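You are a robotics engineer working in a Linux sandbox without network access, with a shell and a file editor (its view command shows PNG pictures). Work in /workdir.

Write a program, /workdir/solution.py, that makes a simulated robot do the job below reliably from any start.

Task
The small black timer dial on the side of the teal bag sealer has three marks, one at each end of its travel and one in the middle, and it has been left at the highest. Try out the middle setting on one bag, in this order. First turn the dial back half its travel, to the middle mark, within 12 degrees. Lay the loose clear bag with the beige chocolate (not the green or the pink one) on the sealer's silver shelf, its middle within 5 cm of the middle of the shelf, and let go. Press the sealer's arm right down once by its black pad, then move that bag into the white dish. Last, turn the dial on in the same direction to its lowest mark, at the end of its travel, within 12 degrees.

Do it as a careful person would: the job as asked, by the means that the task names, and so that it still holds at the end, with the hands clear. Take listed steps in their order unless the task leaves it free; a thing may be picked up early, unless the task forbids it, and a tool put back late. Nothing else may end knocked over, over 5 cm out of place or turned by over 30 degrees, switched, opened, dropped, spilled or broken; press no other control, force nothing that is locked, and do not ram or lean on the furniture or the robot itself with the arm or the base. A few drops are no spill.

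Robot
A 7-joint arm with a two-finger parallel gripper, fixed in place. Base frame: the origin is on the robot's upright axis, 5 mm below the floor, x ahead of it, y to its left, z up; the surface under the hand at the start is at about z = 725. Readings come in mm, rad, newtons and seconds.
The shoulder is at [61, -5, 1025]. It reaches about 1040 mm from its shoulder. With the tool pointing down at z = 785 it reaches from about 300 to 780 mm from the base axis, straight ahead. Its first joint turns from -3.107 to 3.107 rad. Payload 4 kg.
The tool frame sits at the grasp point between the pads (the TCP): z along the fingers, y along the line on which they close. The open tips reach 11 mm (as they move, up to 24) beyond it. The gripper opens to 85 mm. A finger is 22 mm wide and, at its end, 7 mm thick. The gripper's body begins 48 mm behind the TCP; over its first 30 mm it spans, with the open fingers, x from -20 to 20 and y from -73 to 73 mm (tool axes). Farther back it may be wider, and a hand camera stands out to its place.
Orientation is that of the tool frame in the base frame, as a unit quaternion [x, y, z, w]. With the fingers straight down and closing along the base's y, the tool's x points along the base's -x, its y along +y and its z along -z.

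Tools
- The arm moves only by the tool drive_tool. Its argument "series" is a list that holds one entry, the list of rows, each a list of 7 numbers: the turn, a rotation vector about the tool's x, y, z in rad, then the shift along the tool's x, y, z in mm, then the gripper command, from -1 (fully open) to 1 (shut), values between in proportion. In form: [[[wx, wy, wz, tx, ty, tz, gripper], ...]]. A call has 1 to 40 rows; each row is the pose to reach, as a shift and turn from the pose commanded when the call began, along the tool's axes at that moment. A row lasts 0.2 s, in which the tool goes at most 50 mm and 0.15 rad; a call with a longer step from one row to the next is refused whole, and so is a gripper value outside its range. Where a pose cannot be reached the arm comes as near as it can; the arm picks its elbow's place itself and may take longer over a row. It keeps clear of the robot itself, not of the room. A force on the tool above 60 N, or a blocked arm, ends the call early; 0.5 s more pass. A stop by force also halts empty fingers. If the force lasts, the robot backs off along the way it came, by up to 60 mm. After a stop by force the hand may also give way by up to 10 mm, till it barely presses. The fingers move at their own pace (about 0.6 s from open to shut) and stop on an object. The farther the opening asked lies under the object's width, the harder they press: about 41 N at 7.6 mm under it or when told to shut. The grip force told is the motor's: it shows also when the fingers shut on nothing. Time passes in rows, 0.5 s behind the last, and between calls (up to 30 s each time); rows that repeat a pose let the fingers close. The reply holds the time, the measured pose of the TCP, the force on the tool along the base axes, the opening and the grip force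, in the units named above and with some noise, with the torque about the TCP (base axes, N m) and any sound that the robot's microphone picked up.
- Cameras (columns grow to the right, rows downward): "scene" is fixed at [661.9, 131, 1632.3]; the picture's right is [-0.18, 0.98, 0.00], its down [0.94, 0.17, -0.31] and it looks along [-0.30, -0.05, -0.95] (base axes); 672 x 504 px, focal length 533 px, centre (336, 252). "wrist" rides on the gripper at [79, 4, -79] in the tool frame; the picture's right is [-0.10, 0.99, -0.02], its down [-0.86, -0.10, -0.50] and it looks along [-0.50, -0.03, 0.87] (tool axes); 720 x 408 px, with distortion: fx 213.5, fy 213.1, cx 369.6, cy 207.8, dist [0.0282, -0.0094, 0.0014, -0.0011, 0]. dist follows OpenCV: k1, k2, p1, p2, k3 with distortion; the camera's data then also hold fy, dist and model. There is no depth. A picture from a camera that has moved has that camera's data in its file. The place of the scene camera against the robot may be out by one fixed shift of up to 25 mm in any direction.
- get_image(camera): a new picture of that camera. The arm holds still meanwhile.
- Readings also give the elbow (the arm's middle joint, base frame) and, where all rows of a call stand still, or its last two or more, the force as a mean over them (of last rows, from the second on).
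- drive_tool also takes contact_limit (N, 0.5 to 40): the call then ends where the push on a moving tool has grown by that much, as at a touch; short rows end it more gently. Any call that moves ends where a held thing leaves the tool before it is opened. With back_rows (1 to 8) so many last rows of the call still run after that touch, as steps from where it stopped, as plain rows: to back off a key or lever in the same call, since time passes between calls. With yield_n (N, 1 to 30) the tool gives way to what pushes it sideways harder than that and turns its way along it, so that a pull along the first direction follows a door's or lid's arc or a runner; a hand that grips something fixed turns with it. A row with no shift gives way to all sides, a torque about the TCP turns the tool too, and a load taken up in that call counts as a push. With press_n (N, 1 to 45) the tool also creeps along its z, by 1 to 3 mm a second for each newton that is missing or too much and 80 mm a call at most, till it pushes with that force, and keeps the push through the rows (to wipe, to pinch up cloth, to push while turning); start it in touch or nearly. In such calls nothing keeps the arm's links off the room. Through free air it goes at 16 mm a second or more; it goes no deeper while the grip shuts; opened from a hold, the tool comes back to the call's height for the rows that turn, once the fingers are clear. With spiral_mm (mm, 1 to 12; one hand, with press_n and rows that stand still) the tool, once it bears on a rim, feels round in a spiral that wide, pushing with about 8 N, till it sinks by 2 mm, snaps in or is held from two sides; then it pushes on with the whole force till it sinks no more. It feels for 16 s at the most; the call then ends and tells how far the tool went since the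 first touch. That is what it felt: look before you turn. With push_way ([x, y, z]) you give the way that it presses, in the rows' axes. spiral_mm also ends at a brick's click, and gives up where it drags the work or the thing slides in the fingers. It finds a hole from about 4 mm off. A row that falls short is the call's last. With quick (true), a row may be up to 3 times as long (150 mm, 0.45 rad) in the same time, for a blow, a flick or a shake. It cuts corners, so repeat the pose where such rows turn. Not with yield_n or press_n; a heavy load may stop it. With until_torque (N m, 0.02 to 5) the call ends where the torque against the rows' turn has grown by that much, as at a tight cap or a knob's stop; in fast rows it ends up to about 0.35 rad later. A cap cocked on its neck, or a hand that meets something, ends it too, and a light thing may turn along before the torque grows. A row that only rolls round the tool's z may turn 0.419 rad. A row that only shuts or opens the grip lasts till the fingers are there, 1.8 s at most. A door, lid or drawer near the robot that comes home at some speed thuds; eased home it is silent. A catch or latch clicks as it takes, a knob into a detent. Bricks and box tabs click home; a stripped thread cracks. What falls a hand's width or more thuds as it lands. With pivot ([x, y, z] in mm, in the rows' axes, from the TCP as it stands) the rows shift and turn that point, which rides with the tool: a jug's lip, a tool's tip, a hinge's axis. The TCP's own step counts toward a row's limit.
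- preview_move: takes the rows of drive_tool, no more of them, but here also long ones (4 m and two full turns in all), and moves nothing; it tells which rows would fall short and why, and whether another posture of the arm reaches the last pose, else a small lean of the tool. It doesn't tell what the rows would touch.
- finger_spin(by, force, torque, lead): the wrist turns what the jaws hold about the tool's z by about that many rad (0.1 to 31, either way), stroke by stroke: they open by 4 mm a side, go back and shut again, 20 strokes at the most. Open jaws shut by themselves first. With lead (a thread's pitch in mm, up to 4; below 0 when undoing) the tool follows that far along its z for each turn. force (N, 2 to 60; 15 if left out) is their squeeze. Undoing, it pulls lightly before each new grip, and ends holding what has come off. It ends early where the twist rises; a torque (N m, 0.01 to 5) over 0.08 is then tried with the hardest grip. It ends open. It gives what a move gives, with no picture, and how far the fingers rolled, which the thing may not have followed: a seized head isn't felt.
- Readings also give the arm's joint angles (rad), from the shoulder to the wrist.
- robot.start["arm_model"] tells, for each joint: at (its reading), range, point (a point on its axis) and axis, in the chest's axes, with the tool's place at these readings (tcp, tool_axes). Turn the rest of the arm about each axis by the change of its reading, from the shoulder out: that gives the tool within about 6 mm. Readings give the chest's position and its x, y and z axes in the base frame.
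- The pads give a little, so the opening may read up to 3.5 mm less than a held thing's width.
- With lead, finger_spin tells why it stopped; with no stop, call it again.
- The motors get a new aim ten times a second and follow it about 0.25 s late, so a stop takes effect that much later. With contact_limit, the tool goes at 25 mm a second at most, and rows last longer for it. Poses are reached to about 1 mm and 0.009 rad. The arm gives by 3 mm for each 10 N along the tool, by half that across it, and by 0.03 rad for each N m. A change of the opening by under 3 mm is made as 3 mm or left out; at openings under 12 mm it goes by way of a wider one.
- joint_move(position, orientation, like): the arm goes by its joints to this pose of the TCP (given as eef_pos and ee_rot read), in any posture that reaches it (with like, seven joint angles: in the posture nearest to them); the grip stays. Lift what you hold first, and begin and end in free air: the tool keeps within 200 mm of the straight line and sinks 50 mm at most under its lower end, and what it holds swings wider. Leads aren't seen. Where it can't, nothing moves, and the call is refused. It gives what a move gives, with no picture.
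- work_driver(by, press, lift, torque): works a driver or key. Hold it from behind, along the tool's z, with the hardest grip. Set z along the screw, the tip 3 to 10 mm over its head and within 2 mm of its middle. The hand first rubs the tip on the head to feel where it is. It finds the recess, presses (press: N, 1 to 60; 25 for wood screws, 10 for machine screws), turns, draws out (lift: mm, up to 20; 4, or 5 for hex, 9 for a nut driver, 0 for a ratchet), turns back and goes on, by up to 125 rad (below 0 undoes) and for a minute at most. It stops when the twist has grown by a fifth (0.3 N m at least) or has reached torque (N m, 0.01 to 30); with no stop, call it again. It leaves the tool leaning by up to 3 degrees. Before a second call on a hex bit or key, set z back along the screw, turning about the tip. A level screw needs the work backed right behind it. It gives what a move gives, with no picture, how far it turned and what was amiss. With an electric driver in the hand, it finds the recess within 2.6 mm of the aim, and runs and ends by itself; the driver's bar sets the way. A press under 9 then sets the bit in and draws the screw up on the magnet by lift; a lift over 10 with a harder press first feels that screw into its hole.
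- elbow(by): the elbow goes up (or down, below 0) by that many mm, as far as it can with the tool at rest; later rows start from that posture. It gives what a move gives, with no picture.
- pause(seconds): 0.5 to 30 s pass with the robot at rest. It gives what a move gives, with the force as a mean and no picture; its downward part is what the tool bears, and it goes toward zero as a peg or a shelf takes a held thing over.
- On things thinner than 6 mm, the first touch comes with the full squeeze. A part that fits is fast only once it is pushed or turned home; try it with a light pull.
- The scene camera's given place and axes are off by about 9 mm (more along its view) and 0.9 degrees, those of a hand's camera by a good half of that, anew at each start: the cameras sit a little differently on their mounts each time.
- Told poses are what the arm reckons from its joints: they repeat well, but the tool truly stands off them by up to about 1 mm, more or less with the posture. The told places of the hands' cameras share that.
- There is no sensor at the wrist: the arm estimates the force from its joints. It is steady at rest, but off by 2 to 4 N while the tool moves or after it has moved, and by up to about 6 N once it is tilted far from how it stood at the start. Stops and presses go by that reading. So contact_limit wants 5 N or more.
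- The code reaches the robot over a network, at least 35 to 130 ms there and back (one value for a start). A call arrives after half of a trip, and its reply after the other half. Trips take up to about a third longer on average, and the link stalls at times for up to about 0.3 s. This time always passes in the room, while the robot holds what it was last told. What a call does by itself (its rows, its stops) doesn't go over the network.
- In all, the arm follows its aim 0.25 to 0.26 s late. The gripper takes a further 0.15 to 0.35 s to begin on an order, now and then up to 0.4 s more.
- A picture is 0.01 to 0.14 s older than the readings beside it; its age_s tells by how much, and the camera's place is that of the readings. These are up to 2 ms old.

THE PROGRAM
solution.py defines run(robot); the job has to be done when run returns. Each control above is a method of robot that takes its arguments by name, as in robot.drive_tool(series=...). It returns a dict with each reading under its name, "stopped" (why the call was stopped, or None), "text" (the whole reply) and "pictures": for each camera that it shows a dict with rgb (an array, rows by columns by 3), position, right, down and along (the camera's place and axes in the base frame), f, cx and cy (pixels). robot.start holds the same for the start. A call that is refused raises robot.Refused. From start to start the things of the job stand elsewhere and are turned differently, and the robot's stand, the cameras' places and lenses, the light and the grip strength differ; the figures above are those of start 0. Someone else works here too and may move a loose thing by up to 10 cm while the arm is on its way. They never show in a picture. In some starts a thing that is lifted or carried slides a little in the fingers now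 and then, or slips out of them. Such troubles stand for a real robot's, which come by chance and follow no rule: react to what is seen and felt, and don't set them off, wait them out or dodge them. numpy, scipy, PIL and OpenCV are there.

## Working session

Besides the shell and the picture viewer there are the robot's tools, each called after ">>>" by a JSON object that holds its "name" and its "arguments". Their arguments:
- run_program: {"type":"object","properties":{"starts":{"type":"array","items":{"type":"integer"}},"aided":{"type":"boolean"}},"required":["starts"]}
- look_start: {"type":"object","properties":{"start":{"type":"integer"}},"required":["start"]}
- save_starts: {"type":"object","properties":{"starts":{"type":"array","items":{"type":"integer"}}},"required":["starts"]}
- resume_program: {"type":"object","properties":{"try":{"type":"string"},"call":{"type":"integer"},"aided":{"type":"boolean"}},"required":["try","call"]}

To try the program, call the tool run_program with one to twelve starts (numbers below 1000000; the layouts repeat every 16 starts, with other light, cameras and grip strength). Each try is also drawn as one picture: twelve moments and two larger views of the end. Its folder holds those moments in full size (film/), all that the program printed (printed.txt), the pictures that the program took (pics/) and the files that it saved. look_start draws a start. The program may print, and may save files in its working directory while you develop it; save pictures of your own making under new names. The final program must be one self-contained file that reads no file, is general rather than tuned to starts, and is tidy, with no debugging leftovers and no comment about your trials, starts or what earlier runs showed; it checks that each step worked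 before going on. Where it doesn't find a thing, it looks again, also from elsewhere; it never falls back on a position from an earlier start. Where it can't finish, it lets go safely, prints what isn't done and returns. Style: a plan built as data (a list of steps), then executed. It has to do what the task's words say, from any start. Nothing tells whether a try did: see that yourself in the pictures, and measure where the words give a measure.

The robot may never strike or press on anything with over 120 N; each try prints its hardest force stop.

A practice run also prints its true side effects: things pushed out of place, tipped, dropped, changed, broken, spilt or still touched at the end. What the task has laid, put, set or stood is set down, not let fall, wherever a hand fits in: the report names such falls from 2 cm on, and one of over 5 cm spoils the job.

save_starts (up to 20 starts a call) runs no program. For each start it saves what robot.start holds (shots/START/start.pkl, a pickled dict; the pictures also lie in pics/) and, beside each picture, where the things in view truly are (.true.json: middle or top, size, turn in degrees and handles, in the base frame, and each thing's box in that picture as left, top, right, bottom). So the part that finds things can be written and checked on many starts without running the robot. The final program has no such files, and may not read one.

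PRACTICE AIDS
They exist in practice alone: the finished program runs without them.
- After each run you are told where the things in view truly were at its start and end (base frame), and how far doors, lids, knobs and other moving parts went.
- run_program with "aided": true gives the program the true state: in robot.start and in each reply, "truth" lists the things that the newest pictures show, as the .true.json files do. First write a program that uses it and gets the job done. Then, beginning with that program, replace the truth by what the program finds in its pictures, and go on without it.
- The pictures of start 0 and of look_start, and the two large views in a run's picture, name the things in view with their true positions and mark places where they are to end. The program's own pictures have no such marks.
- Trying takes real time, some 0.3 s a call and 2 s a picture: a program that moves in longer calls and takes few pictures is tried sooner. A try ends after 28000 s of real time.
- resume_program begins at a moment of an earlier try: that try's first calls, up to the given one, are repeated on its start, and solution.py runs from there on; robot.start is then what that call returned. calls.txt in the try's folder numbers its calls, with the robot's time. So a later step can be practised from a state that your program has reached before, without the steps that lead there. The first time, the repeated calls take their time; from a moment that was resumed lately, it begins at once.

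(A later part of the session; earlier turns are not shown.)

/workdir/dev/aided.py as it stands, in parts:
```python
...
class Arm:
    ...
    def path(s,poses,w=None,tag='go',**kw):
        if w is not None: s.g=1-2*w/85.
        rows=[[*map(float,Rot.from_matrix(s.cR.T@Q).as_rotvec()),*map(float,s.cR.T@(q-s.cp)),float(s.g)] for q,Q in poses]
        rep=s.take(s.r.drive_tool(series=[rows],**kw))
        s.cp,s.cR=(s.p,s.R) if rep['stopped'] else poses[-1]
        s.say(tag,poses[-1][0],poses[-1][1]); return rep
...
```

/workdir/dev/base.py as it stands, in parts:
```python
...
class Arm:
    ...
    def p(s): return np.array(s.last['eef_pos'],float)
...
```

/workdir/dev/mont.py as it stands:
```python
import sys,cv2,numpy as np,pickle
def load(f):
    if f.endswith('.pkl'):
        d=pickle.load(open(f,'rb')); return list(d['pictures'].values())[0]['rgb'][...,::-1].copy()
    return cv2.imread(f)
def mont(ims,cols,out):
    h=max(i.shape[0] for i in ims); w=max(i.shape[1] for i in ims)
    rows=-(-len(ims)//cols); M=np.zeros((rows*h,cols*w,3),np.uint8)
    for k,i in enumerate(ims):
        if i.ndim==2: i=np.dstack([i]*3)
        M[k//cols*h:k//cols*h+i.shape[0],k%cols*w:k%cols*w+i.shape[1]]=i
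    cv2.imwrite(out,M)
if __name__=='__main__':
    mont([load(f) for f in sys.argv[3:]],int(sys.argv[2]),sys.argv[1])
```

>>> {"name": "run_program", "arguments": {"starts": [0,3,5,6,9,10,12,14], "aided": true}}

```text
start 0: the program ran to its end; ended at 151 s after 142 calls; force stops 0; side effects: none; picture: runs/008_start0/film.png
truly, at the start (base frame, mm): sealer timer dial middle [674.0, 149.0, 752.0], turned to 50.0 degrees (shut -50.0, open 50.0); filled almond bag middle [431.0, 302.0, 730.0], turned -65.0 degrees; sealer shelf top [659.0, 55.0, 780.0], turned -97.0 degrees; sealer arm middle [704.0, 49.0, 854.0], turned to -20.0 degrees (shut -20.0, open 0.0); white dish top [378.0, 140.0, 729.0], turned 179.0 degrees; cash box lid middle [402.0, -137.0, 812.0], turned to -0.0 degrees (shut 0.0, open 110.0); cash box key middle [342.0, -116.0, 811.0], turned to 0.0 degrees (shut 90.0, open 0.0); cash box middle [404.0, -137.0, 760.0], turned -112.0 degrees; pen middle [621.0, -226.0, 730.0], turned 1.0 degrees; white serving dish middle [378.0, 140.0, 736.0], turned 179.0 degrees; bag sealer middle [658.0, 45.0, 771.0], turned -97.0 degrees
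truly, at the end (base frame, mm): sealer timer dial middle [674.0, 149.0, 752.0], turned to -48.0 degrees (shut -50.0, open 50.0); filled almond bag middle [378.0, 139.0, 734.0], turned 179.0 degrees; sealer shelf top [659.0, 55.0, 780.0], turned -97.0 degrees; sealer arm middle [704.0, 49.0, 854.0], turned to -20.0 degrees (shut -20.0, open 0.0); white dish top [378.0, 140.0, 729.0], turned 179.0 degrees; print key middle [611.0, 331.0, 768.0], slid to -0.0 (shut 0.0, open 3.0); white serving dish middle [378.0, 140.0, 736.0], turned 179.0 degrees; filled matcha bag middle [414.0, 389.0, 730.0], turned -48.0 degrees; clear key middle [641.0, 314.0, 768.0], slid to -0.0 (shut 0.0, open 3.0); pouch key middle [645.0, 349.0, 768.0], slid to -0.0 (shut 0.0, open 3.0); cake key middle [673.0, 310.0, 768.0], slid to -0.0 (shut 0.0, open 3.0); tin key middle [649.0, 384.0, 768.0], slid to -0.0 (shut 0.0, open 3.0); stick key middle [677.0, 345.0, 768.0], slid to -0.0 (shut 0.0, open 3.0); bar key middle [681.0, 380.0, 768.0], slid to -0.0 (shut 0.0, open 3.0); till middle [703.0, 382.0, 769.0], turned -97.0 degrees; bag sealer middle [658.0, 45.0, 771.0], turned -97.0 degrees
truly, parts that move: sealer timer dial turns from -50 (shut) to 50 (open) degrees: 50 at the start, -48 to 50 on the way, -48 at the end; sealer arm turns from -20 (shut) to 0 (open) degrees: -20 at the start, -20 to -0.5 on the way, -20 at the end; cash box lid turns from 0 (shut) to 110 (open) degrees: -0 at the start, -0 to -0 on the way, -0 at the end; cash box key turns from 90 (shut) to 0 (open) degrees: 0 at the start, 0 to 0 on the way, 0 at the end; print key slides from 0 (shut) to 3 (open) mm: -0 at the start, -0 to -0 on the way, -0 at the end; clear key slides from 0 (shut) to 3 (open) mm: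 -0 at the start, -0 to -0 on the way, -0 at the end; pouch key slides from 0 (shut) to 3 (open) mm: -0 at the start, -0 to -0 on the way, -0 at the end; cake key slides from 0 (shut) to 3 (open) mm: -0 at the start, -0 to -0 on the way, -0 at the end
dial 25.6 dial 1.2 pressF [-8.6, -4.8, 24.7] dial -23.4 dial -48.0

start 3: the program ran to its end; ended at 142 s after 143 calls; force stops 0; side effects: none; picture: runs/008_start3/film.png
truly, at the start (base frame, mm): sealer timer dial middle [621.0, 270.0, 751.0], turned to 50.0 degrees (shut -50.0, open 50.0); filled almond bag middle [313.0, 348.0, 728.0], turned 1.0 degrees; sealer shelf top [626.0, 175.0, 779.0], turned -85.0 degrees; sealer arm middle [671.0, 179.0, 852.0], turned to -20.0 degrees (shut -20.0, open 0.0); white dish top [319.0, 196.0, 728.0], turned -88.0 degrees; print key middle [521.0, 434.0, 766.0], slid to -0.0 (shut 0.0, open 3.0); clear key middle [554.0, 424.0, 766.0], slid to -0.0 (shut 0.0, open 3.0); cake key middle [586.0, 427.0, 766.0], slid to -0.0 (shut 0.0, open 3.0); pouch key middle [551.0, 459.0, 766.0], slid to -0.0 (shut 0.0, open 3.0); stick key middle [583.0, 462.0, 766.0], slid to -0.0 (shut 0.0, open 3.0); bag sealer middle [628.0, 165.0, 770.0], turned -85.0 degrees; white serving dish middle [319.0, 196.0, 735.0], turned -88.0 degrees; tin key middle [548.0, 494.0, 766.0], slid to -0.0 (shut 0.0, open 3.0); bar key middle [580.0, 497.0, 766.0], slid to -0.0 (shut 0.0, open 3.0); cash box lid middle [424.0, -60.0, 810.0], turned to -0.0 degrees (shut 0.0, open 110.0); till middle [601.0, 504.0, 768.0], turned -85.0 degrees
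truly, at the end (base frame, mm): sealer timer dial middle [621.0, 270.0, 751.0], turned to -50.0 degrees (shut -50.0, open 50.0); filled almond bag middle [320.0, 195.0, 732.0], turned -88.0 degrees; sealer shelf top [626.0, 175.0, 779.0], turned -85.0 degrees; sealer arm middle [672.0, 179.0, 852.0], turned to -20.0 degrees (shut -20.0, open 0.0); white dish top [319.0, 196.0, 728.0], turned -88.0 degrees; print key middle [521.0, 434.0, 766.0], slid to -0.0 (shut 0.0, open 3.0); white serving dish middle [319.0, 196.0, 735.0], turned -88.0 degrees; clear key middle [554.0, 424.0, 766.0], slid to -0.0 (shut 0.0, open 3.0); cake key middle [586.0, 427.0, 766.0], slid to -0.0 (shut 0.0, open 3.0); pouch key middle [551.0, 459.0, 766.0], slid to -0.0 (shut 0.0, open 3.0); stick key middle [583.0, 462.0, 766.0], slid to -0.0 (shut 0.0, open 3.0); bag sealer middle [628.0, 165.0, 770.0], turned -85.0 degrees; tin key middle [548.0, 494.0, 766.0], slid to -0.0 (shut 0.0, open 3.0); cash box lid middle [424.0, -60.0, 810.0], turned to -0.0 degrees (shut 0.0, open 110.0); bar key middle [580.0, 497.0, 766.0], slid to -0.0 (shut 0.0, open 3.0); cash box key middle [360.0, -59.0, 810.0], turned to 0.0 degrees (shut 90.0, open 0.0)
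truly, parts that move: sealer timer dial turns from -50 (shut) to 50 (open) degrees: 50 at the start, -50 to 50 on the way, -50 at the end; sealer arm turns from -20 (shut) to 0 (open) degrees: -20 at the start, -20 to -0.5 on the way, -20 at the end; print key slides from 0 (shut) to 3 (open) mm: -0 at the start, -0 to -0 on the way, -0 at the end; clear key slides from 0 (shut) to 3 (open) mm: -0 at the start, -0 to -0 on the way, -0 at the end; cake key slides from 0 (shut) to 3 (open) mm: -0 at the start, -0 to -0 on the way, -0 at the end; pouch key slides from 0 (shut) to 3 (open) mm: -0 at the start, -0 to -0 on the way, -0 at the end; stick key slides from 0 (shut) to 3 (open) mm: -0 at the start, -0 to -0 on the way, -0 at the end; tin key slides from 0 (shut) to 3 (open) mm: -0 at the start, -0 to -0 on the way, -0 at the end
dial 24.6 dial -0.2 pressF [-10.8, -4.1, 26.3] dial -25.5 dial -50.0

start 5: the program ran to its end; ended at 167 s after 147 calls; force stops 0; side effects: none; picture: runs/008_start5/film.png
truly, at the start (base frame, mm): sealer timer dial middle [662.0, 280.0, 753.0], turned to 50.0 degrees (shut -50.0, open 50.0); filled almond bag middle [353.0, 381.0, 730.0], turned 82.0 degrees; sealer shelf top [665.0, 185.0, 781.0], turned -86.0 degrees; sealer arm middle [711.0, 187.0, 854.0], turned to -20.0 degrees (shut -20.0, open 0.0); white dish top [374.0, 187.0, 730.0], turned -173.0 degrees
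truly, at the end (base frame, mm): sealer timer dial middle [662.0, 280.0, 753.0], turned to -49.4 degrees (shut -50.0, open 50.0); filled almond bag middle [434.0, 336.0, 730.0], turned 81.0 degrees; sealer shelf top [665.0, 185.0, 781.0], turned -86.0 degrees; sealer arm middle [711.0, 187.0, 854.0], turned to -20.0 degrees (shut -20.0, open 0.0); white dish top [374.0, 187.0, 730.0], turned -173.0 degrees; white serving dish middle [374.0, 187.0, 737.0], turned -173.0 degrees; print key middle [567.0, 447.0, 768.0], slid to -0.0 (shut 0.0, open 3.0); clear key middle [600.0, 436.0, 768.0], slid to -0.0 (shut 0.0, open 3.0); pouch key middle [598.0, 471.0, 768.0], slid to -0.0 (shut 0.0, open 3.0); bag sealer middle [666.0, 175.0, 772.0], turned -86.0 degrees; stick key middle [630.0, 473.0, 768.0], slid to -0.0 (shut 0.0, open 3.0); cash box lid middle [471.0, -71.0, 812.0], turned to -0.0 degrees (shut 0.0, open 110.0); filled matcha bag middle [364.0, 489.0, 730.0], turned -84.0 degrees; tin key middle [595.0, 506.0, 768.0], slid to -0.0 (shut 0.0, open 3.0); cash box key middle [409.0, -84.0, 812.0], turned to 0.0 degrees (shut 90.0, open 0.0); bar key middle [627.0, 508.0, 768.0], slid to -0.0 (shut 0.0, open 3.0)
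truly, parts that move: sealer timer dial turns from -50 (shut) to 50 (open) degrees: 50 at the start, -49.4 to 50 on the way, -49.4 at the end; sealer arm turns from -20 (shut) to 0 (open) degrees: -20 at the start, -20 to 0 on the way, -20 at the end; cash box lid turns from 0 (shut) to 110 (open) degrees: -0 at the start, -0 to -0 on the way, -0 at the end; cash box key turns from 90 (shut) to 0 (open) degrees: 0 at the start, 0 to 0 on the way, 0 at the end; print key slides from 0 (shut) to 3 (open) mm: -0 at the start, -0 to -0 on the way, -0 at the end; clear key slides from 0 (shut) to 3 (open) mm: -0 at the start, -0 to -0 on the way, -0 at the end; pouch key slides from 0 (shut) to 3 (open) mm: -0 at the start, -0 to -0 on the way, -0 at the end; tin key slides from 0 (shut) to 3 (open) mm: -0 at the start, -0 to -0 on the way, -0 at the end
dial 25.4 dial 0.7 pressF [-6.9, -2.0, 25.4] dial -24.4 dial -49.4

start 6: the program ran to its end; ended at 136 s after 140 calls; force stops 0; side effects: none; picture: runs/008_start6/film.png
truly, at the start (base frame, mm): sealer timer dial middle [642.0, 162.0, 756.0], turned to 50.0 degrees (shut -50.0, open 50.0); filled almond bag middle [359.0, 299.0, 733.0], turned -114.0 degrees; sealer shelf top [630.0, 68.0, 784.0], turned -95.0 degrees; sealer arm middle [676.0, 63.0, 857.0], turned to -20.0 degrees (shut -20.0, open 0.0); white dish top [407.0, 149.0, 733.0], turned -90.0 degrees
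truly, at the end (base frame, mm): sealer timer dial middle [642.0, 162.0, 756.0], turned to -48.7 degrees (shut -50.0, open 50.0); filled almond bag middle [407.0, 149.0, 737.0], turned -90.0 degrees; sealer shelf top [630.0, 68.0, 784.0], turned -95.0 degrees; sealer arm middle [676.0, 63.0, 857.0], turned to -20.0 degrees (shut -20.0, open 0.0); white dish top [407.0, 149.0, 733.0], turned -90.0 degrees; print key middle [572.0, 341.0, 771.0], slid to -0.0 (shut 0.0, open 3.0); clear key middle [603.0, 326.0, 771.0], slid to -0.0 (shut 0.0, open 3.0); white serving dish middle [407.0, 149.0, 740.0], turned -90.0 degrees; pouch key middle [606.0, 360.0, 771.0], slid to -0.0 (shut 0.0, open 3.0); cake key middle [635.0, 323.0, 771.0], slid to -0.0 (shut 0.0, open 3.0); tin key middle [609.0, 395.0, 771.0], slid to -0.0 (shut 0.0, open 3.0); stick key middle [638.0, 358.0, 771.0], slid to -0.0 (shut 0.0, open 3.0); filled matcha bag middle [391.0, 397.0, 733.0], turned -131.0 degrees; bar key middle [641.0, 393.0, 771.0], slid to -0.0 (shut 0.0, open 3.0); till middle [663.0, 396.0, 773.0], turned -95.0 degrees; bag sealer middle [630.0, 58.0, 775.0], turned -95.0 degrees
truly, parts that move: sealer timer dial turns from -50 (shut) to 50 (open) degrees: 50 at the start, -48.7 to 50 on the way, -48.7 at the end; sealer arm turns from -20 (shut) to 0 (open) degrees: -20 at the start, -20 to -0.5 on the way, -20 at the end; cash box lid turns from 0 (shut) to 110 (open) degrees: -0 at the start, -0 to -0 on the way, -0 at the end; cash box key turns from 90 (shut) to 0 (open) degrees: 0 at the start, 0 to 0 on the way, 0 at the end; print key slides from 0 (shut) to 3 (open) mm: -0 at the start, -0 to -0 on the way, -0 at the end; clear key slides from 0 (shut) to 3 (open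) mm: -0 at the start, -0 to -0 on the way, -0 at the end; cake key slides from 0 (shut) to 3 (open) mm: -0 at the start, -0 to -0 on the way, -0 at the end; pouch key slides from 0 (shut) to 3 (open) mm: -0 at the start, -0 to -0 on the way, -0 at the end
dial 25.3 dial 0.7 pressF [-8.5, -1.5, 19.7] dial -23.9 dial -48.7

start 9: the program ran to its end; ended at 164 s after 148 calls; force stops 0; side effects: none; picture: runs/008_start9/film.png
truly, at the start (base frame, mm): sealer timer dial middle [641.0, 360.0, 754.0], turned to 50.0 degrees (shut -50.0, open 50.0); filled almond bag middle [303.0, 378.0, 732.0], turned 106.0 degrees; sealer shelf top [647.0, 265.0, 782.0], turned -84.0 degrees; sealer arm middle [693.0, 269.0, 856.0], turned to -20.0 degrees (shut -20.0, open 0.0); white dish top [412.0, 240.0, 731.0], turned -69.0 degrees; cash box lid middle [424.0, -8.0, 814.0], turned to -0.0 degrees (shut 0.0, open 110.0); cash box key middle [366.0, -33.0, 814.0], turned to 0.0 degrees (shut 90.0, open 0.0); cash box middle [426.0, -7.0, 762.0], turned -69.0 degrees; pen middle [623.0, -23.0, 733.0], turned -12.0 degrees
truly, at the end (base frame, mm): sealer timer dial middle [641.0, 360.0, 754.0], turned to -47.9 degrees (shut -50.0, open 50.0); filled almond bag middle [412.0, 241.0, 736.0], turned -69.0 degrees; sealer shelf top [647.0, 265.0, 782.0], turned -84.0 degrees; sealer arm middle [693.0, 269.0, 856.0], turned to -20.0 degrees (shut -20.0, open 0.0); white dish top [412.0, 240.0, 731.0], turned -69.0 degrees; white serving dish middle [412.0, 240.0, 738.0], turned -69.0 degrees; cash box lid middle [424.0, -8.0, 814.0], turned to -0.0 degrees (shut 0.0, open 110.0); cash box key middle [366.0, -33.0, 814.0], turned to 0.0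 degrees (shut 90.0, open 0.0); bag sealer middle [649.0, 255.0, 773.0], turned -84.0 degrees; cash box middle [426.0, -7.0, 762.0], turned -69.0 degrees; print key middle [539.0, 523.0, 770.0], slid to -0.0 (shut 0.0, open 3.0); clear key middle [572.0, 513.0, 770.0], slid to -0.0 (shut 0.0, open 3.0); cake key middle [604.0, 517.0, 770.0], slid to -0.0 (shut 0.0, open 3.0); pouch key middle [569.0, 548.0, 770.0], slid to -0.0 (shut 0.0, open 3.0); filled matcha bag middle [332.0, 535.0, 732.0], turned -52.0 degrees; stick key middle [600.0, 552.0, 770.0], slid to -0.0 (shut 0.0, open 3.0)
truly, parts that move: sealer timer dial turns from -50 (shut) to 50 (open) degrees: 50 at the start, -47.9 to 50 on the way, -47.9 at the end; sealer arm turns from -20 (shut) to 0 (open) degrees: -20 at the start, -20 to -0.5 on the way, -20 at the end; cash box lid turns from 0 (shut) to 110 (open) degrees: -0 at the start, -0 to -0 on the way, -0 at the end; cash box key turns from 90 (shut) to 0 (open) degrees: 0 at the start, 0 to 0 on the way, 0 at the end; print key slides from 0 (shut) to 3 (open) mm: -0 at the start, -0 to -0 on the way, -0 at the end; clear key slides from 0 (shut) to 3 (open) mm: -0 at the start, -0 to -0 on the way, -0 at the end; pouch key slides from 0 (shut) to 3 (open) mm: -0 at the start, -0 to -0 on the way, -0 at the end; cake key slides from 0 (shut) to 3 (open) mm: -0 at the start, -0 to -0 on the way, -0 at the end
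dial 25.8 dial 1.1 pressF [-11.5, -5.6, 29.3] dial -23.4 dial -47.9

start 10: the program ran to its end; ended at 141 s after 140 calls; force stops 0; side effects: none; picture: runs/008_start10/film.png
truly, at the start (base frame, mm): sealer timer dial middle [620.0, 333.0, 737.0], turned to 50.0 degrees (shut -50.0, open 50.0); filled almond bag middle [256.0, 393.0, 714.0], turned -103.0 degrees; sealer shelf top [628.0, 238.0, 765.0], turned -83.0 degrees; sealer arm middle [673.0, 243.0, 839.0], turned to -20.0 degrees (shut -20.0, open 0.0); white dish top [402.0, 224.0, 714.0], turned -161.0 degrees; white serving dish middle [402.0, 224.0, 721.0], turned -161.0 degrees; print key middle [516.0, 495.0, 753.0], slid to -0.0 (shut 0.0, open 3.0); filled matcha bag middle [309.0, 511.0, 714.0], turned -140.0 degrees; clear key middle [549.0, 486.0, 753.0], slid to -0.0 (shut 0.0, open 3.0)
truly, at the end (base frame, mm): sealer timer dial middle [620.0, 333.0, 737.0], turned to -48.7 degrees (shut -50.0, open 50.0); filled almond bag middle [402.0, 223.0, 718.0], turned -161.0 degrees; sealer shelf top [628.0, 238.0, 765.0], turned -83.0 degrees; sealer arm middle [673.0, 243.0, 839.0], turned to -20.0 degrees (shut -20.0, open 0.0); white dish top [402.0, 224.0, 714.0], turned -161.0 degrees; white serving dish middle [402.0, 224.0, 721.0], turned -161.0 degrees; cash box lid middle [435.0, -25.0, 796.0], turned to -0.0 degrees (shut 0.0, open 110.0); bag sealer middle [630.0, 229.0, 756.0], turned -83.0 degrees; print key middle [516.0, 495.0, 753.0], slid to -0.0 (shut 0.0, open 3.0); clear key middle [549.0, 486.0, 753.0], slid to -0.0 (shut 0.0, open 3.0); cash box key middle [374.0, -42.0, 796.0], turned to 0.0 degrees (shut 90.0, open 0.0); cake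 key middle [581.0, 490.0, 753.0], slid to -0.0 (shut 0.0, open 3.0); pouch key middle [545.0, 520.0, 753.0], slid to -0.0 (shut 0.0, open 3.0); cash box middle [438.0, -25.0, 745.0], turned -77.0 degrees; stick key middle [577.0, 524.0, 753.0], slid to -0.0 (shut 0.0, open 3.0); tin key middle [541.0, 555.0, 753.0], slid to -0.0 (shut 0.0, open 3.0)
truly, parts that move: sealer timer dial turns from -50 (shut) to 50 (open) degrees: 50 at the start, -48.7 to 50 on the way, -48.7 at the end; sealer arm turns from -20 (shut) to 0 (open) degrees: -20 at the start, -20 to -0.5 on the way, -20 at the end; print key slides from 0 (shut) to 3 (open) mm: -0 at the start, -0 to -0 on the way, -0 at the end; clear key slides from 0 (shut) to 3 (open) mm: -0 at the start, -0 to -0 on the way, -0 at the end; cash box lid turns from 0 (shut) to 110 (open) degrees: -0 at the start, -0 to -0 on the way, -0 at the end; cash box key turns from 90 (shut) to 0 (open) degrees: 0 at the start, 0 to 0 on the way, 0 at the end; pouch key slides from 0 (shut) to 3 (open) mm: -0 at the start, -0 to -0 on the way, -0 at the end; cake key slides from 0 (shut) to 3 (open) mm: -0 at the start, -0 to -0 on the way, -0 at the end
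dial 25.2 dial 0.7 pressF [-4.9, -4.0, 17.5] dial -24.0 dial -48.7

start 12: the program ran to its end; ended at 135 s after 142 calls; force stops 0; side effects: none; picture: runs/008_start12/film.png
truly, at the start (base frame, mm): sealer timer dial middle [698.0, 220.0, 755.0], turned to 50.0 degrees (shut -50.0, open 50.0); filled almond bag middle [365.0, 335.0, 733.0], turned -115.0 degrees; sealer shelf top [696.0, 125.0, 783.0], turned -89.0 degrees; sealer arm middle [742.0, 125.0, 857.0], turned to -20.0 degrees (shut -20.0, open 0.0); white dish top [433.0, 166.0, 732.0], turned -77.0 degrees; cash box lid middle [432.0, -111.0, 815.0], turned to -0.0 degrees (shut 0.0, open 110.0); cash box key middle [370.0, -99.0, 815.0], turned to 0.0 degrees (shut 90.0, open 0.0); cash box middle [434.0, -112.0, 763.0], turned -104.0 degrees; white serving dish middle [433.0, 166.0, 739.0], turned -77.0 degrees
truly, at the end (base frame, mm): sealer timer dial middle [698.0, 220.0, 755.0], turned to -49.2 degrees (shut -50.0, open 50.0); filled almond bag middle [434.0, 167.0, 737.0], turned -77.0 degrees; sealer shelf top [696.0, 125.0, 783.0], turned -89.0 degrees; sealer arm middle [742.0, 126.0, 857.0], turned to -20.0 degrees (shut -20.0, open 0.0); white dish top [432.0, 166.0, 732.0], turned -77.0 degrees; white serving dish middle [432.0, 166.0, 739.0], turned -77.0 degrees; print key middle [612.0, 392.0, 771.0], slid to -0.0 (shut 0.0, open 3.0); clear key middle [644.0, 380.0, 771.0], slid to -0.0 (shut 0.0, open 3.0); filled matcha bag middle [408.0, 425.0, 733.0], turned -104.0 degrees; pouch key middle [643.0, 415.0, 771.0], slid to -0.0 (shut 0.0, open 3.0); cake key middle [676.0, 380.0, 771.0], slid to -0.0 (shut 0.0, open 3.0); tin key middle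 [643.0, 450.0, 771.0], slid to -0.0 (shut 0.0, open 3.0); stick key middle [675.0, 415.0, 771.0], slid to -0.0 (shut 0.0, open 3.0); bar key middle [675.0, 450.0, 771.0], slid to -0.0 (shut 0.0, open 3.0); cash box key middle [370.0, -99.0, 815.0], turned to 0.0 degrees (shut 90.0, open 0.0); cash box lid middle [432.0, -111.0, 815.0], turned to -0.0 degrees (shut 0.0, open 110.0)
truly, parts that move: sealer timer dial turns from -50 (shut) to 50 (open) degrees: 50 at the start, -49.2 to 50 on the way, -49.2 at the end; sealer arm turns from -20 (shut) to 0 (open) degrees: -20 at the start, -20 to -0.5 on the way, -20 at the end; cash box lid turns from 0 (shut) to 110 (open) degrees: -0 at the start, -0 to -0 on the way, -0 at the end; cash box key turns from 90 (shut) to 0 (open) degrees: 0 at the start, 0 to 0 on the way, 0 at the end; print key slides from 0 (shut) to 3 (open) mm: -0 at the start, -0 to -0 on the way, -0 at the end; clear key slides from 0 (shut) to 3 (open) mm: -0 at the start, -0 to -0 on the way, -0 at the end; pouch key slides from 0 (shut) to 3 (open) mm: -0 at the start, -0 to -0 on the way, -0 at the end; tin key slides from 0 (shut) to 3 (open) mm: -0 at the start, -0 to -0 on the way, -0 at the end
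dial 25.0 dial 0.2 pressF [-8.1, -3.6, 20.5] dial -24.3 dial -49.2

start 14: the program ran to its end; ended at 146 s after 141 calls; force stops 0; side effects: none; picture: runs/008_start14/film.png
truly, at the start (base frame, mm): sealer timer dial middle [616.0, 250.0, 752.0], turned to 50.0 degrees (shut -50.0, open 50.0); filled almond bag middle [333.0, 372.0, 729.0], turned -96.0 degrees; sealer shelf top [617.0, 155.0, 780.0], turned -87.0 degrees; sealer arm middle [663.0, 156.0, 853.0], turned to -20.0 degrees (shut -20.0, open 0.0); white dish top [400.0, 188.0, 729.0], turned -164.0 degrees; cash box lid middle [412.0, -105.0, 811.0], turned to -0.0 degrees (shut 0.0, open 110.0); cash box key middle [349.0, -102.0, 811.0], turned to 0.0 degrees (shut 90.0, open 0.0); cash box middle [415.0, -105.0, 760.0], turned -95.0 degrees; pen middle [634.0, -107.0, 730.0], turned -15.0 degrees; white serving dish middle [400.0, 188.0, 736.0], turned -164.0 degrees; bag sealer middle [618.0, 145.0, 771.0], turned -87.0 degrees
truly, at the end (base frame, mm): sealer timer dial middle [616.0, 250.0, 752.0], turned to -44.2 degrees (shut -50.0, open 50.0); filled almond bag middle [402.0, 189.0, 733.0], turned -164.0 degrees; sealer shelf top [617.0, 155.0, 780.0], turned -87.0 degrees; sealer arm middle [663.0, 156.0, 853.0], turned to -20.0 degrees (shut -20.0, open 0.0); white dish top [400.0, 188.0, 729.0], turned -164.0 degrees; white serving dish middle [400.0, 188.0, 736.0], turned -164.0 degrees; print key middle [524.0, 418.0, 767.0], slid to -0.0 (shut 0.0, open 3.0); clear key middle [556.0, 407.0, 767.0], slid to -0.0 (shut 0.0, open 3.0); cake key middle [588.0, 408.0, 767.0], slid to -0.0 (shut 0.0, open 3.0); pouch key middle [555.0, 442.0,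 767.0], slid to -0.0 (shut 0.0, open 3.0); stick key middle [587.0, 443.0, 767.0], slid to -0.0 (shut 0.0, open 3.0); tin key middle [553.0, 477.0, 767.0], slid to -0.0 (shut 0.0, open 3.0); bag sealer middle [618.0, 145.0, 771.0], turned -87.0 degrees; bar key middle [585.0, 478.0, 767.0], slid to -0.0 (shut 0.0, open 3.0); filled matcha bag middle [329.0, 456.0, 729.0], turned -82.0 degrees; till middle [607.0, 484.0, 769.0], turned -87.0 degrees
truly, parts that move: sealer timer dial turns from -50 (shut) to 50 (open) degrees: 50 at the start, -44.3 to 50 on the way, -44.2 at the end; sealer arm turns from -20 (shut) to 0 (open) degrees: -20 at the start, -20 to -0.5 on the way, -20 at the end; cash box lid turns from 0 (shut) to 110 (open) degrees: -0 at the start, -0 to -0 on the way, -0 at the end; cash box key turns from 90 (shut) to 0 (open) degrees: 0 at the start, 0 to 0 on the way, 0 at the end; print key slides from 0 (shut) to 3 (open) mm: -0 at the start, -0 to -0 on the way, -0 at the end; clear key slides from 0 (shut) to 3 (open) mm: -0 at the start, -0 to -0 on the way, -0 at the end; cake key slides from 0 (shut) to 3 (open) mm: -0 at the start, -0 to -0 on the way, -0 at the end; pouch key slides from 0 (shut) to 3 (open) mm: -0 at the start, -0 to -0 on the way, -0 at the end
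dial 27.8 dial 3.4 pressF [-5.5, -5.0, 18.2] dial -20.7 dial -44.2
```

```bash
cd /workdir; python3 - <<'E'
import pickle,glob
last=None
for f in sorted(glob.glob('runs/008_start5/*.pkl')):
    d=pickle.load(open(f,'rb')); b=d['T']['filled almond bag']; seen=any(t['name']=='filled almond bag' for t in d['truth'])
    if 'bag' in f.split('/')[-1] or b['centre']!=last: print(f.split('/')[-1],d['last']['time'],d['last']['eef_pos'],b['centre'],seen)
    last=b['centre']
    if 'baglift' in f: break
E
for s in 0 3 6 9 10 12 14; do echo $s $(grep -E "touch|set" runs/008_start$s/log.txt | awk '{printf "%s %.1f ",$1,$2}') $(grep -A2 touch runs/008_start$s/log.txt | grep grip | sed 's/.* F /F/; s/ q .*//'); done; grep -h swing runs/008_start{5,9,3}/log.txt | sed 's/  */ /g; s/ F .* w / w /' | cut -c1-150; sed -n '8,10p' runs/008_start14/log.txt | sed 's/  */ /g'
python3 dev/mont.py dev/m.png 3 runs/008_start{0,6,12,14}/0[012]_*.pkl; python3 -c "
import cv2; m=cv2.imread('dev/m.png'); cv2.imwrite('dev/m.png',cv2.resize(m,None,fx=.72,fy=.72,interpolation=cv2.INTER_AREA))"
```

```text
00_survey_wrist.pkl 3.0 [400.0, 150.0, 1059.3] [353.0, 381.0, 730.0] True
17_bagfar_wrist.pkl 44.8 [345.6, 381.6, 896.3] [353.0, 381.0, 730.0] True
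18_bagnear_wrist.pkl 46.2 [361.3, 379.1, 816.2] [353.0, 381.0, 730.0] True
19_bagpre_wrist.pkl 47.4 [376.2, 377.6, 765.9] [432.0, 329.0, 730.0] True
20_bagat_wrist.pkl 51.4 [375.2, 377.7, 747.4] [432.0, 329.0, 731.0] True
21_baggrip_wrist.pkl 52.8 [376.0, 377.0, 749.9] [434.0, 336.0, 731.0] True
22_baglift_wrist.pkl 54.0 [374.4, 377.3, 759.3] [434.0, 336.0, 730.0] True
0 touch 20.2 set 0.2 touch 19.8 set 0.0 F[2.1, -2.0, 4.9] w 40.0 23.7 F[-1.1, -1.2, 3.7] w 40.0 23.3
3 touch 19.9 set 0.1 touch 19.6 set 1.2 F[0.1, 2.2, 3.3] w 40.3 20.4 F[-0.3, -1.0, 2.9] w 40.3 19.6
6 touch 19.5 set -0.1 touch 19.4 set 0.1 F[-0.2, 1.9, 3.5] w 40.5 22.0 F[-0.7, -1.4, 2.4] w 40.1 25.8
9 touch 20.2 set -0.2 touch 20.4 set 0.0 F[-0.5, -0.1, 6.5] w 41.3 16.3 F[-0.3, -1.0, 3.9] w 40.8 17.9
10 touch 20.2 set -0.1 touch 20.1 set 0.0 F[1.0, -1.6, 4.5] w 40.5 17.5 F[1.0, -1.6, 0.4] w 40.5 17.4
12 touch 19.5 set -0.3 touch 19.0 set 0.4 F[0.1, -0.7, 3.3] w 40.5 21.8 F[1.2, -0.4, 2.0] w 40.5 21.3
14 touch 19.4 set 0.0 touch 18.9 set 1.7 F[-2.1, -2.5, 5.9] w 40.8 19.7 F[0.5, -0.9, 3.7] w 40.8 19.1
swing [377.3 365.2 894.5] t 43.3 e [ 0.1 -0.2 0.5] 0.4 w 84.8 0.0 q [ 1.29 0.62 0.68 1.63 -0.44 1.04 -0.1 ] 
swing [345.1 382.1 896. ] t 44.8 e [ 0.5 -0.5 0.3] 0.5 w 84.8 0.0 q [ 1.45 0.65 0.83 1.66 -0.52 1.07 -0.6 ] 
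swing [533.7 185. 836. ] t 60.4 e [-0. -0.9 -1. ] 0.5 w 34.0 0.0 q [ 1.03 1.05 1.3 1.61 -1.04 1.32 -2.52] 
swing [540.9 176.2 836. ] t 61.2 e [-0.1 -1.2 -0.8] 0.3 w 34.0 0.1 q [ 1. 1.06 1.31 1.6 -1.05 1.34 -2.62] 
swing [440.1 195.6 836. ] t 117.9 e [ 0. 0.1 -0.2] 0.1 w 34.0 0.1 q [ 0.96 0.64 0.72 1.89 -0.56 0.83 -0.18] 
swing [371.3 208.8 836. ] t 121.7 e [-0. -0.1 0.3] 0.2 w 34.0 0.0 q [ 0.73 0.47 0.19 2.05 -0.15 0.64 1.26] 
swing [540.9 176.2 916. ] t 131.7 e [-1. -0.5 -0.8] 0.5 w 85.3 0.0 q [ 0.25 0.6 -0.16 1.48 0.1 1.07 2.78] 
swing [305.7 374.6 896.6] t 56.0 e [-0.3 -0.4 0.4] 0.3 w 84.8 0.0 q [ 1.42 0.54 0.64 1.75 -0.38 0.97 -0.22] 
swing [295.3 375.8 897. ] t 56.8 e [-0.6 0.5 0.9] 0.3 w 84.8 0.1 q [ 1.48 0.54 0.7 1.77 -0.41 0.98 -0.34] 
swing [515.1 257.5 837. ] t 72.6 e [ 1. -0.3 -1.4] 0.3 w 41.3 16.5 q [ 0.41 0.73 -0.17 1.51 0.14 0.91 2.5 ] 
swing [523.8 251.7 837. ] t 73.5 e [ 0.6 -0.5 -1.3] 0.4 w 41.3 16.2 q [ 0.37 0.74 -0.2 1.5 0.17 0.92 2.62] 
swing [391.5 232.1 837. ] t 120.6 e [-0.1 0.3 -0.2] 0.3 w 41.3 16.6 q [ 0.39 0.54 -0.31 1.94 0.25 0.7 2.66] 
swing [523.8 251.7 917. ] t 128.7 e [-0. -1.1 0. ] 0.4 w 85.3 0.0 q [ 0.33 0.65 -0.28 1.4 0.18 1.13 2.62] 
swing [394.2 317.3 889.9] t 43.9 e [-1.4 -0.4 -1.4] 0.3 w 85.1 0.1 q [ 1.2 0.59 0.68 1.72 -0.43 0.99 0.03] 
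swing [312.9 356. 894. ] t 47.4 e [-0.6 -0.6 -1.5] 0.4 w 85.1 0.0 q [ 1.69 0.74 1.22 1.8 -0.76 1.16 -1.78] 
swing [502.1 164.1 834. ] t 61.5 e [-0.1 -0.4 -2.1] 0.3 w 39.5 25.2 q [ 1.07 1.03 1.34 1.75 -1.05 1.28 -2.52] 
swing [297. 195.2 834. ] t 104.5 e [-0.9 -1.5 -1. ] 0.4 w 39.5 25.2 q [ 1.63 0.87 1.52 2.3 -1.04 1.09 -2.59] 
swing [502.1 164.1 914. ] t 112.2 e [ 0.5 -0. -0.7] 0.6 w 85.1 0.0 q [ 1.09 0.89 1.39 1.64 -0.88 1.39 -2.63] 
go [538.5 253. 878.7] t 16.4 e [-0.4 -0.7 -0.2] 0.6 F [-0.5, 1.1, -1.2] w 85.2 0.0 q [0.86 0.54 0.29 1.88 0.42 0.39 2.19] 
go [580.9 250.8 799.3] t 18.1 e [-1. -0.6 -1.1] 0.4 F [-1.3, 0.1, 1.4] w 30.8 0.0 q [0.8 0.75 0.3 1.83 0.45 0.22 2.15] 
go [599.7 249.8 764.1] t 20.4 e [-0.7 0.2 -0.9] 0.4 F [-0.8, -2.3, 1.7] w 30.8 0.1 q [0.77 0.85 0.3 1.78 0.46 0.16 2.14] 
```

View /workdir/dev/m.png

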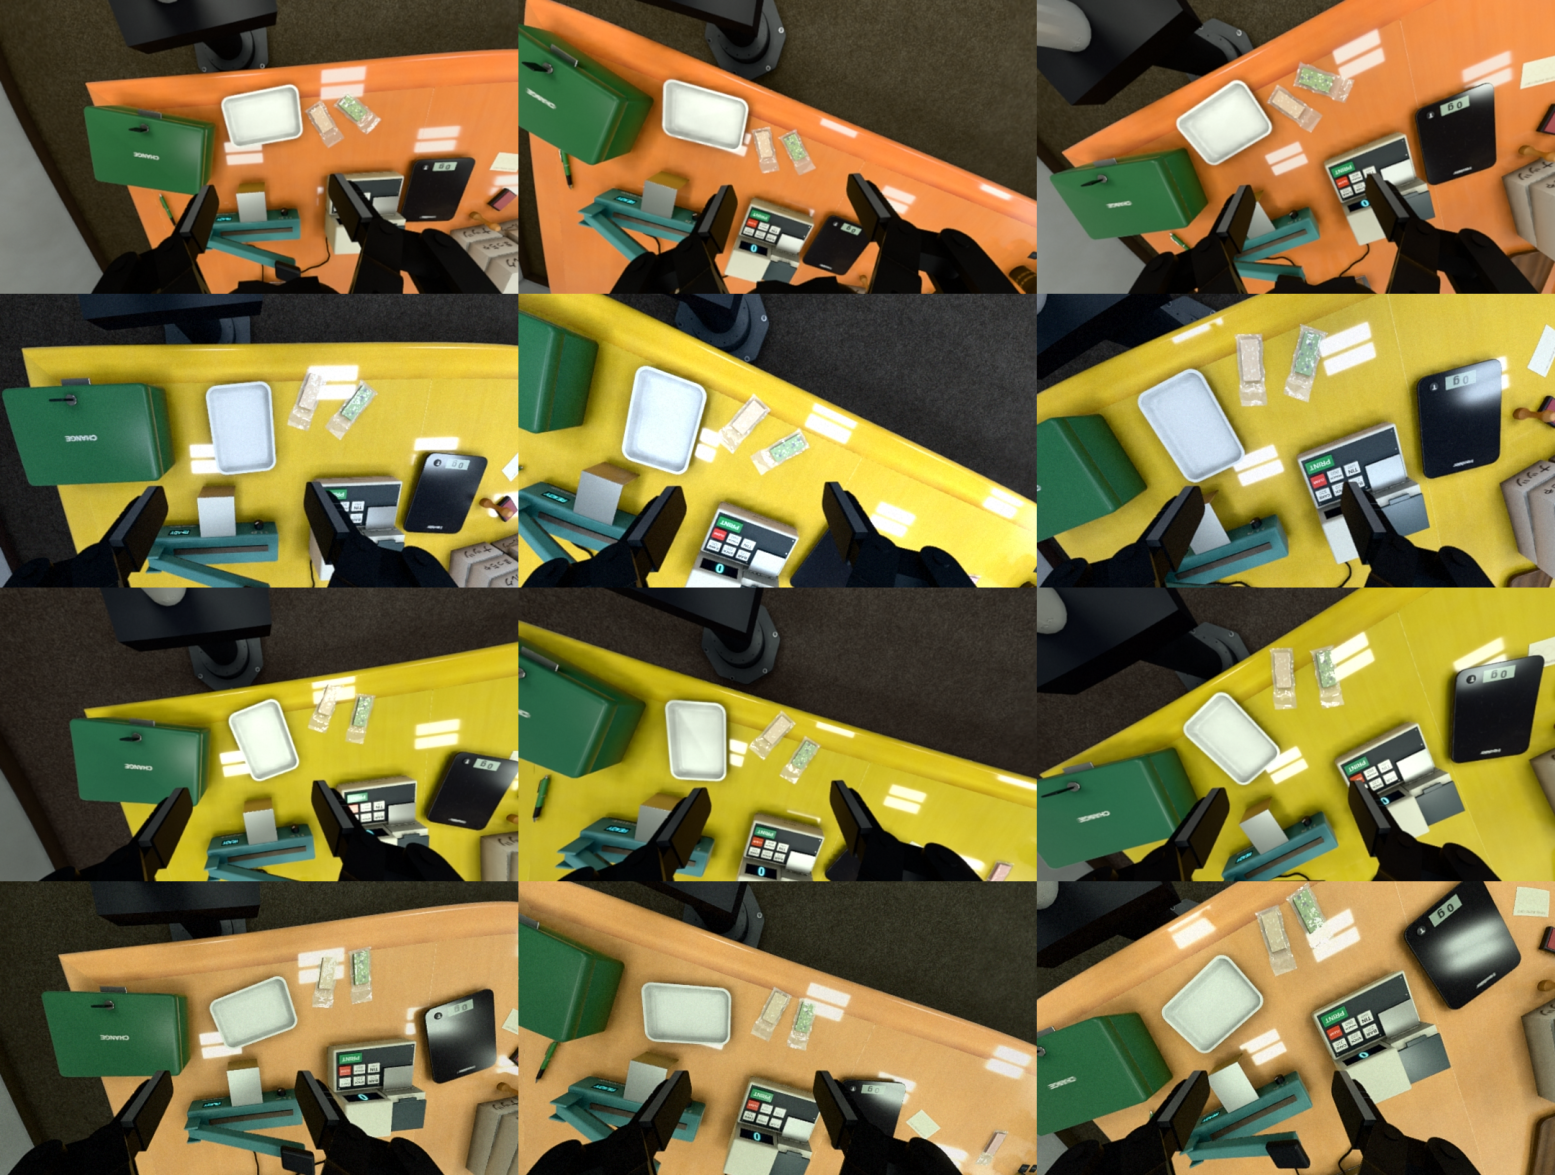

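```bash
cd /workdir; cat > dev/vis0.py <<'E'
import numpy as np, cv2, pickle, glob, sys
from scipy.spatial.transform import Rotation as Rot
from scipy.optimize import least_squares
sys.path.insert(0,'/workdir/dev')
from mont import mont
class V:
    def __init__(s,f):
        d=pickle.load(open(f,'rb')); p=d['pictures']['wrist']; s.p=p; s.T=d['T']; s.last=d['last']; s.name=f
        s.rgb=p['rgb'].astype(np.float32); s.A0=Rot.from_matrix(np.column_stack([p['right'],p['down'],p['along']])).as_matrix(); s.o0=np.array(p['position'],float)
        s.tp=np.array(s.last['eef_pos']); s.tR=Rot.from_quat(s.last['ee_rot']).as_matrix(); s.w=s.last['gripper_width']; s.fix(np.zeros(6))
    def fix(s,c):
        s.A=s.A0@Rot.from_rotvec(c[3:6]).as_matrix(); s.o=s.o0+s.A0@c[:3]; return s
    def proj(s,P):
        c=(P-s.o)@s.A; x=c[...,0]/c[...,2]; y=c[...,1]/c[...,2]; k1,k2,p1,p2,k3=s.p['dist']; r=x*x+y*y; g=1+k1*r+k2*r*r
        return np.stack([s.p['f']*(x*g+2*p1*x*y+p2*(r+2*x*x))+s.p['cx']-.5, s.p['fy']*(y*g+p1*(r+2*y*y)+2*p2*x*y)+s.p['cy']-.5],-1)
    def samp(s,P):
        u=s.proj(P).astype(np.float32); return cv2.remap(s.rgb,u[...,0],u[...,1],cv2.INTER_CUBIC)
    def rays(s,u):
        K=np.array([[s.p['f'],0,s.p['cx']-.5],[0,s.p['fy'],s.p['cy']-.5],[0,0,1]])
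        n=cv2.undistortPointsIter(np.asarray(u,float).reshape(-1,1,2),K,np.array(s.p['dist'],float),None,None,(3,50,1e-8)).reshape(-1,2)
        r=np.c_[n,np.ones(len(n))]@s.A.T; return r/np.linalg.norm(r,axis=1)[:,None]
    def sealer(s):
        T=s.T; M=np.array([[0,0,76],[0,222.1,182.4],[-35,235,27],[-42,235,27],[-46,140,55]]); P=np.array([T['sealer arm']['pivot'],T['sealer arm']['handles'][0],T['sealer timer dial']['pivot'],T['sealer timer dial']['centre'],T['sealer shelf']['top']])
        f=lambda x:(M@Rot.from_euler('z',x[3],degrees=True).as_matrix().T+x[:3]-P).ravel()
        return least_squares(f,np.r_[P[0]-[0,0,76],0]).x
def grid(o,a,b,ra,rb,step):
    A,B=np.meshgrid(np.arange(*ra,step),np.arange(*rb,step)); return np.array(o,float)+A[...,None]*np.array(a)+B[...,None]*np.array(b)
def world(x,P): return P@Rot.from_euler('z',x[3],degrees=True).as_matrix().T+x[:3]
def u8(i,g=1): return np.ascontiguousarray(np.clip(i*g,0,255).astype(np.uint8)[...,::-1])
E
cat > dev/ba.py <<'E'
from vis0 import *
import json
out={}
for run in sorted(glob.glob('runs/008_start*'))+['runs/005_start1']:
    fs=[f for f in sorted(glob.glob(run+'/*wrist.pkl')) if any(t in f for t in ('survey','sealer','bagfar','bagnear','shelfpre','laid','padpre','dishpre','indish','end'))]
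    vs=[V(f) for f in fs]; x=vs[0].sealer(); sift=cv2.SIFT_create(contrastThreshold=0.03); F=[]
    for v in vs:
        g=cv2.cvtColor(v.p['rgb'],cv2.COLOR_RGB2GRAY); k,d=sift.detectAndCompute(g,None); F.append((np.array([p.pt for p in k])-0.25,d))
    pairs=[]
    for i in range(len(vs)):
        for j in range(i):
            if np.linalg.norm(vs[i].o-vs[j].o)<40: continue
            m=[a for a,b in cv2.BFMatcher().knnMatch(F[i][1],F[j][1],k=2) if a.distance<.7*b.distance]
            if len(m)<5: continue
            a=F[i][0][[t.queryIdx for t in m]]; b=F[j][0][[t.trainIdx for t in m]]; ok=np.linalg.norm(a-b,axis=1)>3
            if ok.sum()<3: continue
            ra,rb=vs[i].rays(a[ok]),vs[j].rays(b[ok]); B=vs[j].o-vs[i].o; n=np.cross(ra,rb); nn=np.linalg.norm(n,axis=1)
            ta=np.sum(np.cross(B,rb)*n,1)/nn**2; tb=np.sum(np.cross(B,ra)*n,1)/nn**2; z=vs[i].o[2]+ta*ra[:,2]
            k=(abs(n@B/nn)<25)&(z>x[2]-20)&(z<x[2]+130)&(ta>0)&(tb>0)
            if k.any(): pairs.append((i,j,ra[k]@vs[i].A0,rb[k]@vs[j].A0,np.hypot(ta[k],tb[k])))
    def res(c):
        for v in vs: v.fix(c)
        r=[]
        for i,j,a,b,d in pairs:
            n=np.cross(a@vs[i].A.T,b@vs[j].A.T); r.append(n@(vs[j].o-vs[i].o)/np.linalg.norm(n,axis=1)/d*210)
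        return np.concatenate(r)
    c=least_squares(res,np.zeros(6),loss='soft_l1',x_scale=[1,1,1,.003,.003,.003]).x
    s=least_squares(res,c,loss='cauchy',f_scale=.4,x_scale=[1,1,1,.003,.003,.003]); c=s.x
    print(run,len(s.fun),np.median(abs(s.fun)).round(2),c[:3].round(1),np.degrees(c[3:]).round(2),(np.sqrt(np.diag(np.linalg.inv(s.jac.T@s.jac)))[:3]*.3).round(2)); out[run]=list(c)
json.dump(out,open('dev/ba.json','w'))
E
python3 dev/ba.py
cat > dev/rect.py <<'E'
from vis0 import *
import json
C=json.load(open('dev/ba.json')); run='runs/008_start6'
def G(tag,k=0): return V(sorted(glob.glob(f'{run}/*_{tag}_wrist.pkl'))[k]).fix(np.array(C[run]))
def ticks(im,ra,rb,step,d=20):
    for a in range(-200,400,d):
        if ra[0]<a<ra[1]: x=int((a-ra[0])/step); cv2.line(im,(x,0),(x,6),(255,255,255)); cv2.putText(im,str(a),(x-10,18),0,.35,(255,255,255))
        if rb[0]<a<rb[1]: y=int((a-rb[0])/step); cv2.line(im,(0,y),(6,y),(255,255,255)); cv2.putText(im,str(a),(8,y+4),0,.35,(255,255,255))
    return im
ims=[]
v=G('survey',0); x=v.sealer()
for v in (G('sealer',0),G('sealer',1)):
    ims.append(ticks(u8(v.samp(world(x,grid([0,0,55],[0,1,0],[1,0,0],(-50,310),(-150,70),.5)))),(-50,310),(-150,70),.5))
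v=G('sealer',1); a=ticks(u8(v.samp(world(x,grid([-35,0,0],[0,1,0],[0,0,1],(-50,310),(-20,90),.5)))),(-50,310),(-20,90),.5)
v=G('pressed',0); b=ticks(u8(v.samp(world(x,grid([-35,0,0],[0,1,0],[0,0,1],(-50,310),(-20,90),.5)))),(-50,310),(-20,90),.5); ims.append(np.vstack([a,b]))
v=G('dial',0); a=ticks(u8(v.samp(world(x,grid([-49,235,27],[0,1,0],[0,0,1],(-22.5,22.5),(-27.5,27.5),.125))),1.6),(-22.5,22.5),(-27.5,27.5),.125,5)
v=G('bagfar',0); b=ticks(u8(v.samp(grid([11,0,0],[0,1,0],[0,0,1],(30,75),(-35,20),.125)@v.tR.T+v.tp),1.6),(30,75),(-35,20),.125,5); ims.append(np.hstack([a,b]))
mont(ims,2,'dev/m.png')
E
python3 dev/rect.py
```

```text
runs/008_start0 1649 0.2 [-1.6 -5.4  0.8] [-0.3  -0.32 -0.12] [0.26 0.19 0.15]
runs/008_start10 1736 0.15 [-5.8  2.8 -8.9] [ 0.29  0.39 -0.15] [0.21 0.19 0.15]
runs/008_start12 1535 0.3 [3.3 2.3 1. ] [0.26 0.22 0.21] [0.42 0.23 0.17]
runs/008_start14 1921 0.21 [-0.3  3.1  5. ] [-0.34  0.22  0.27] [0.21 0.17 0.13]
runs/008_start3 1463 0.21 [-0.5 -1.2 -4.4] [-0.2   0.11 -0.11] [0.23 0.2  0.16]
runs/008_start5 1811 0.15 [4.1 2.9 3.5] [ 0.36 -0.02  0.42] [0.31 0.18 0.13]
runs/008_start6 1888 0.27 [ 3.3 -0.6  2.7] [ 0.91 -0.05  0.07] [0.31 0.2  0.14]
runs/008_start9 1587 0.16 [-2.5 -0.8  1.1] [-0.22  0.04 -0.21] [0.23 0.19 0.15]
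runs/005_start1 1412 0.21 [ 3.3 -0.1  0.6] [-0.02 -0.11 -0.76] [0.29 0.19 0.13]
```

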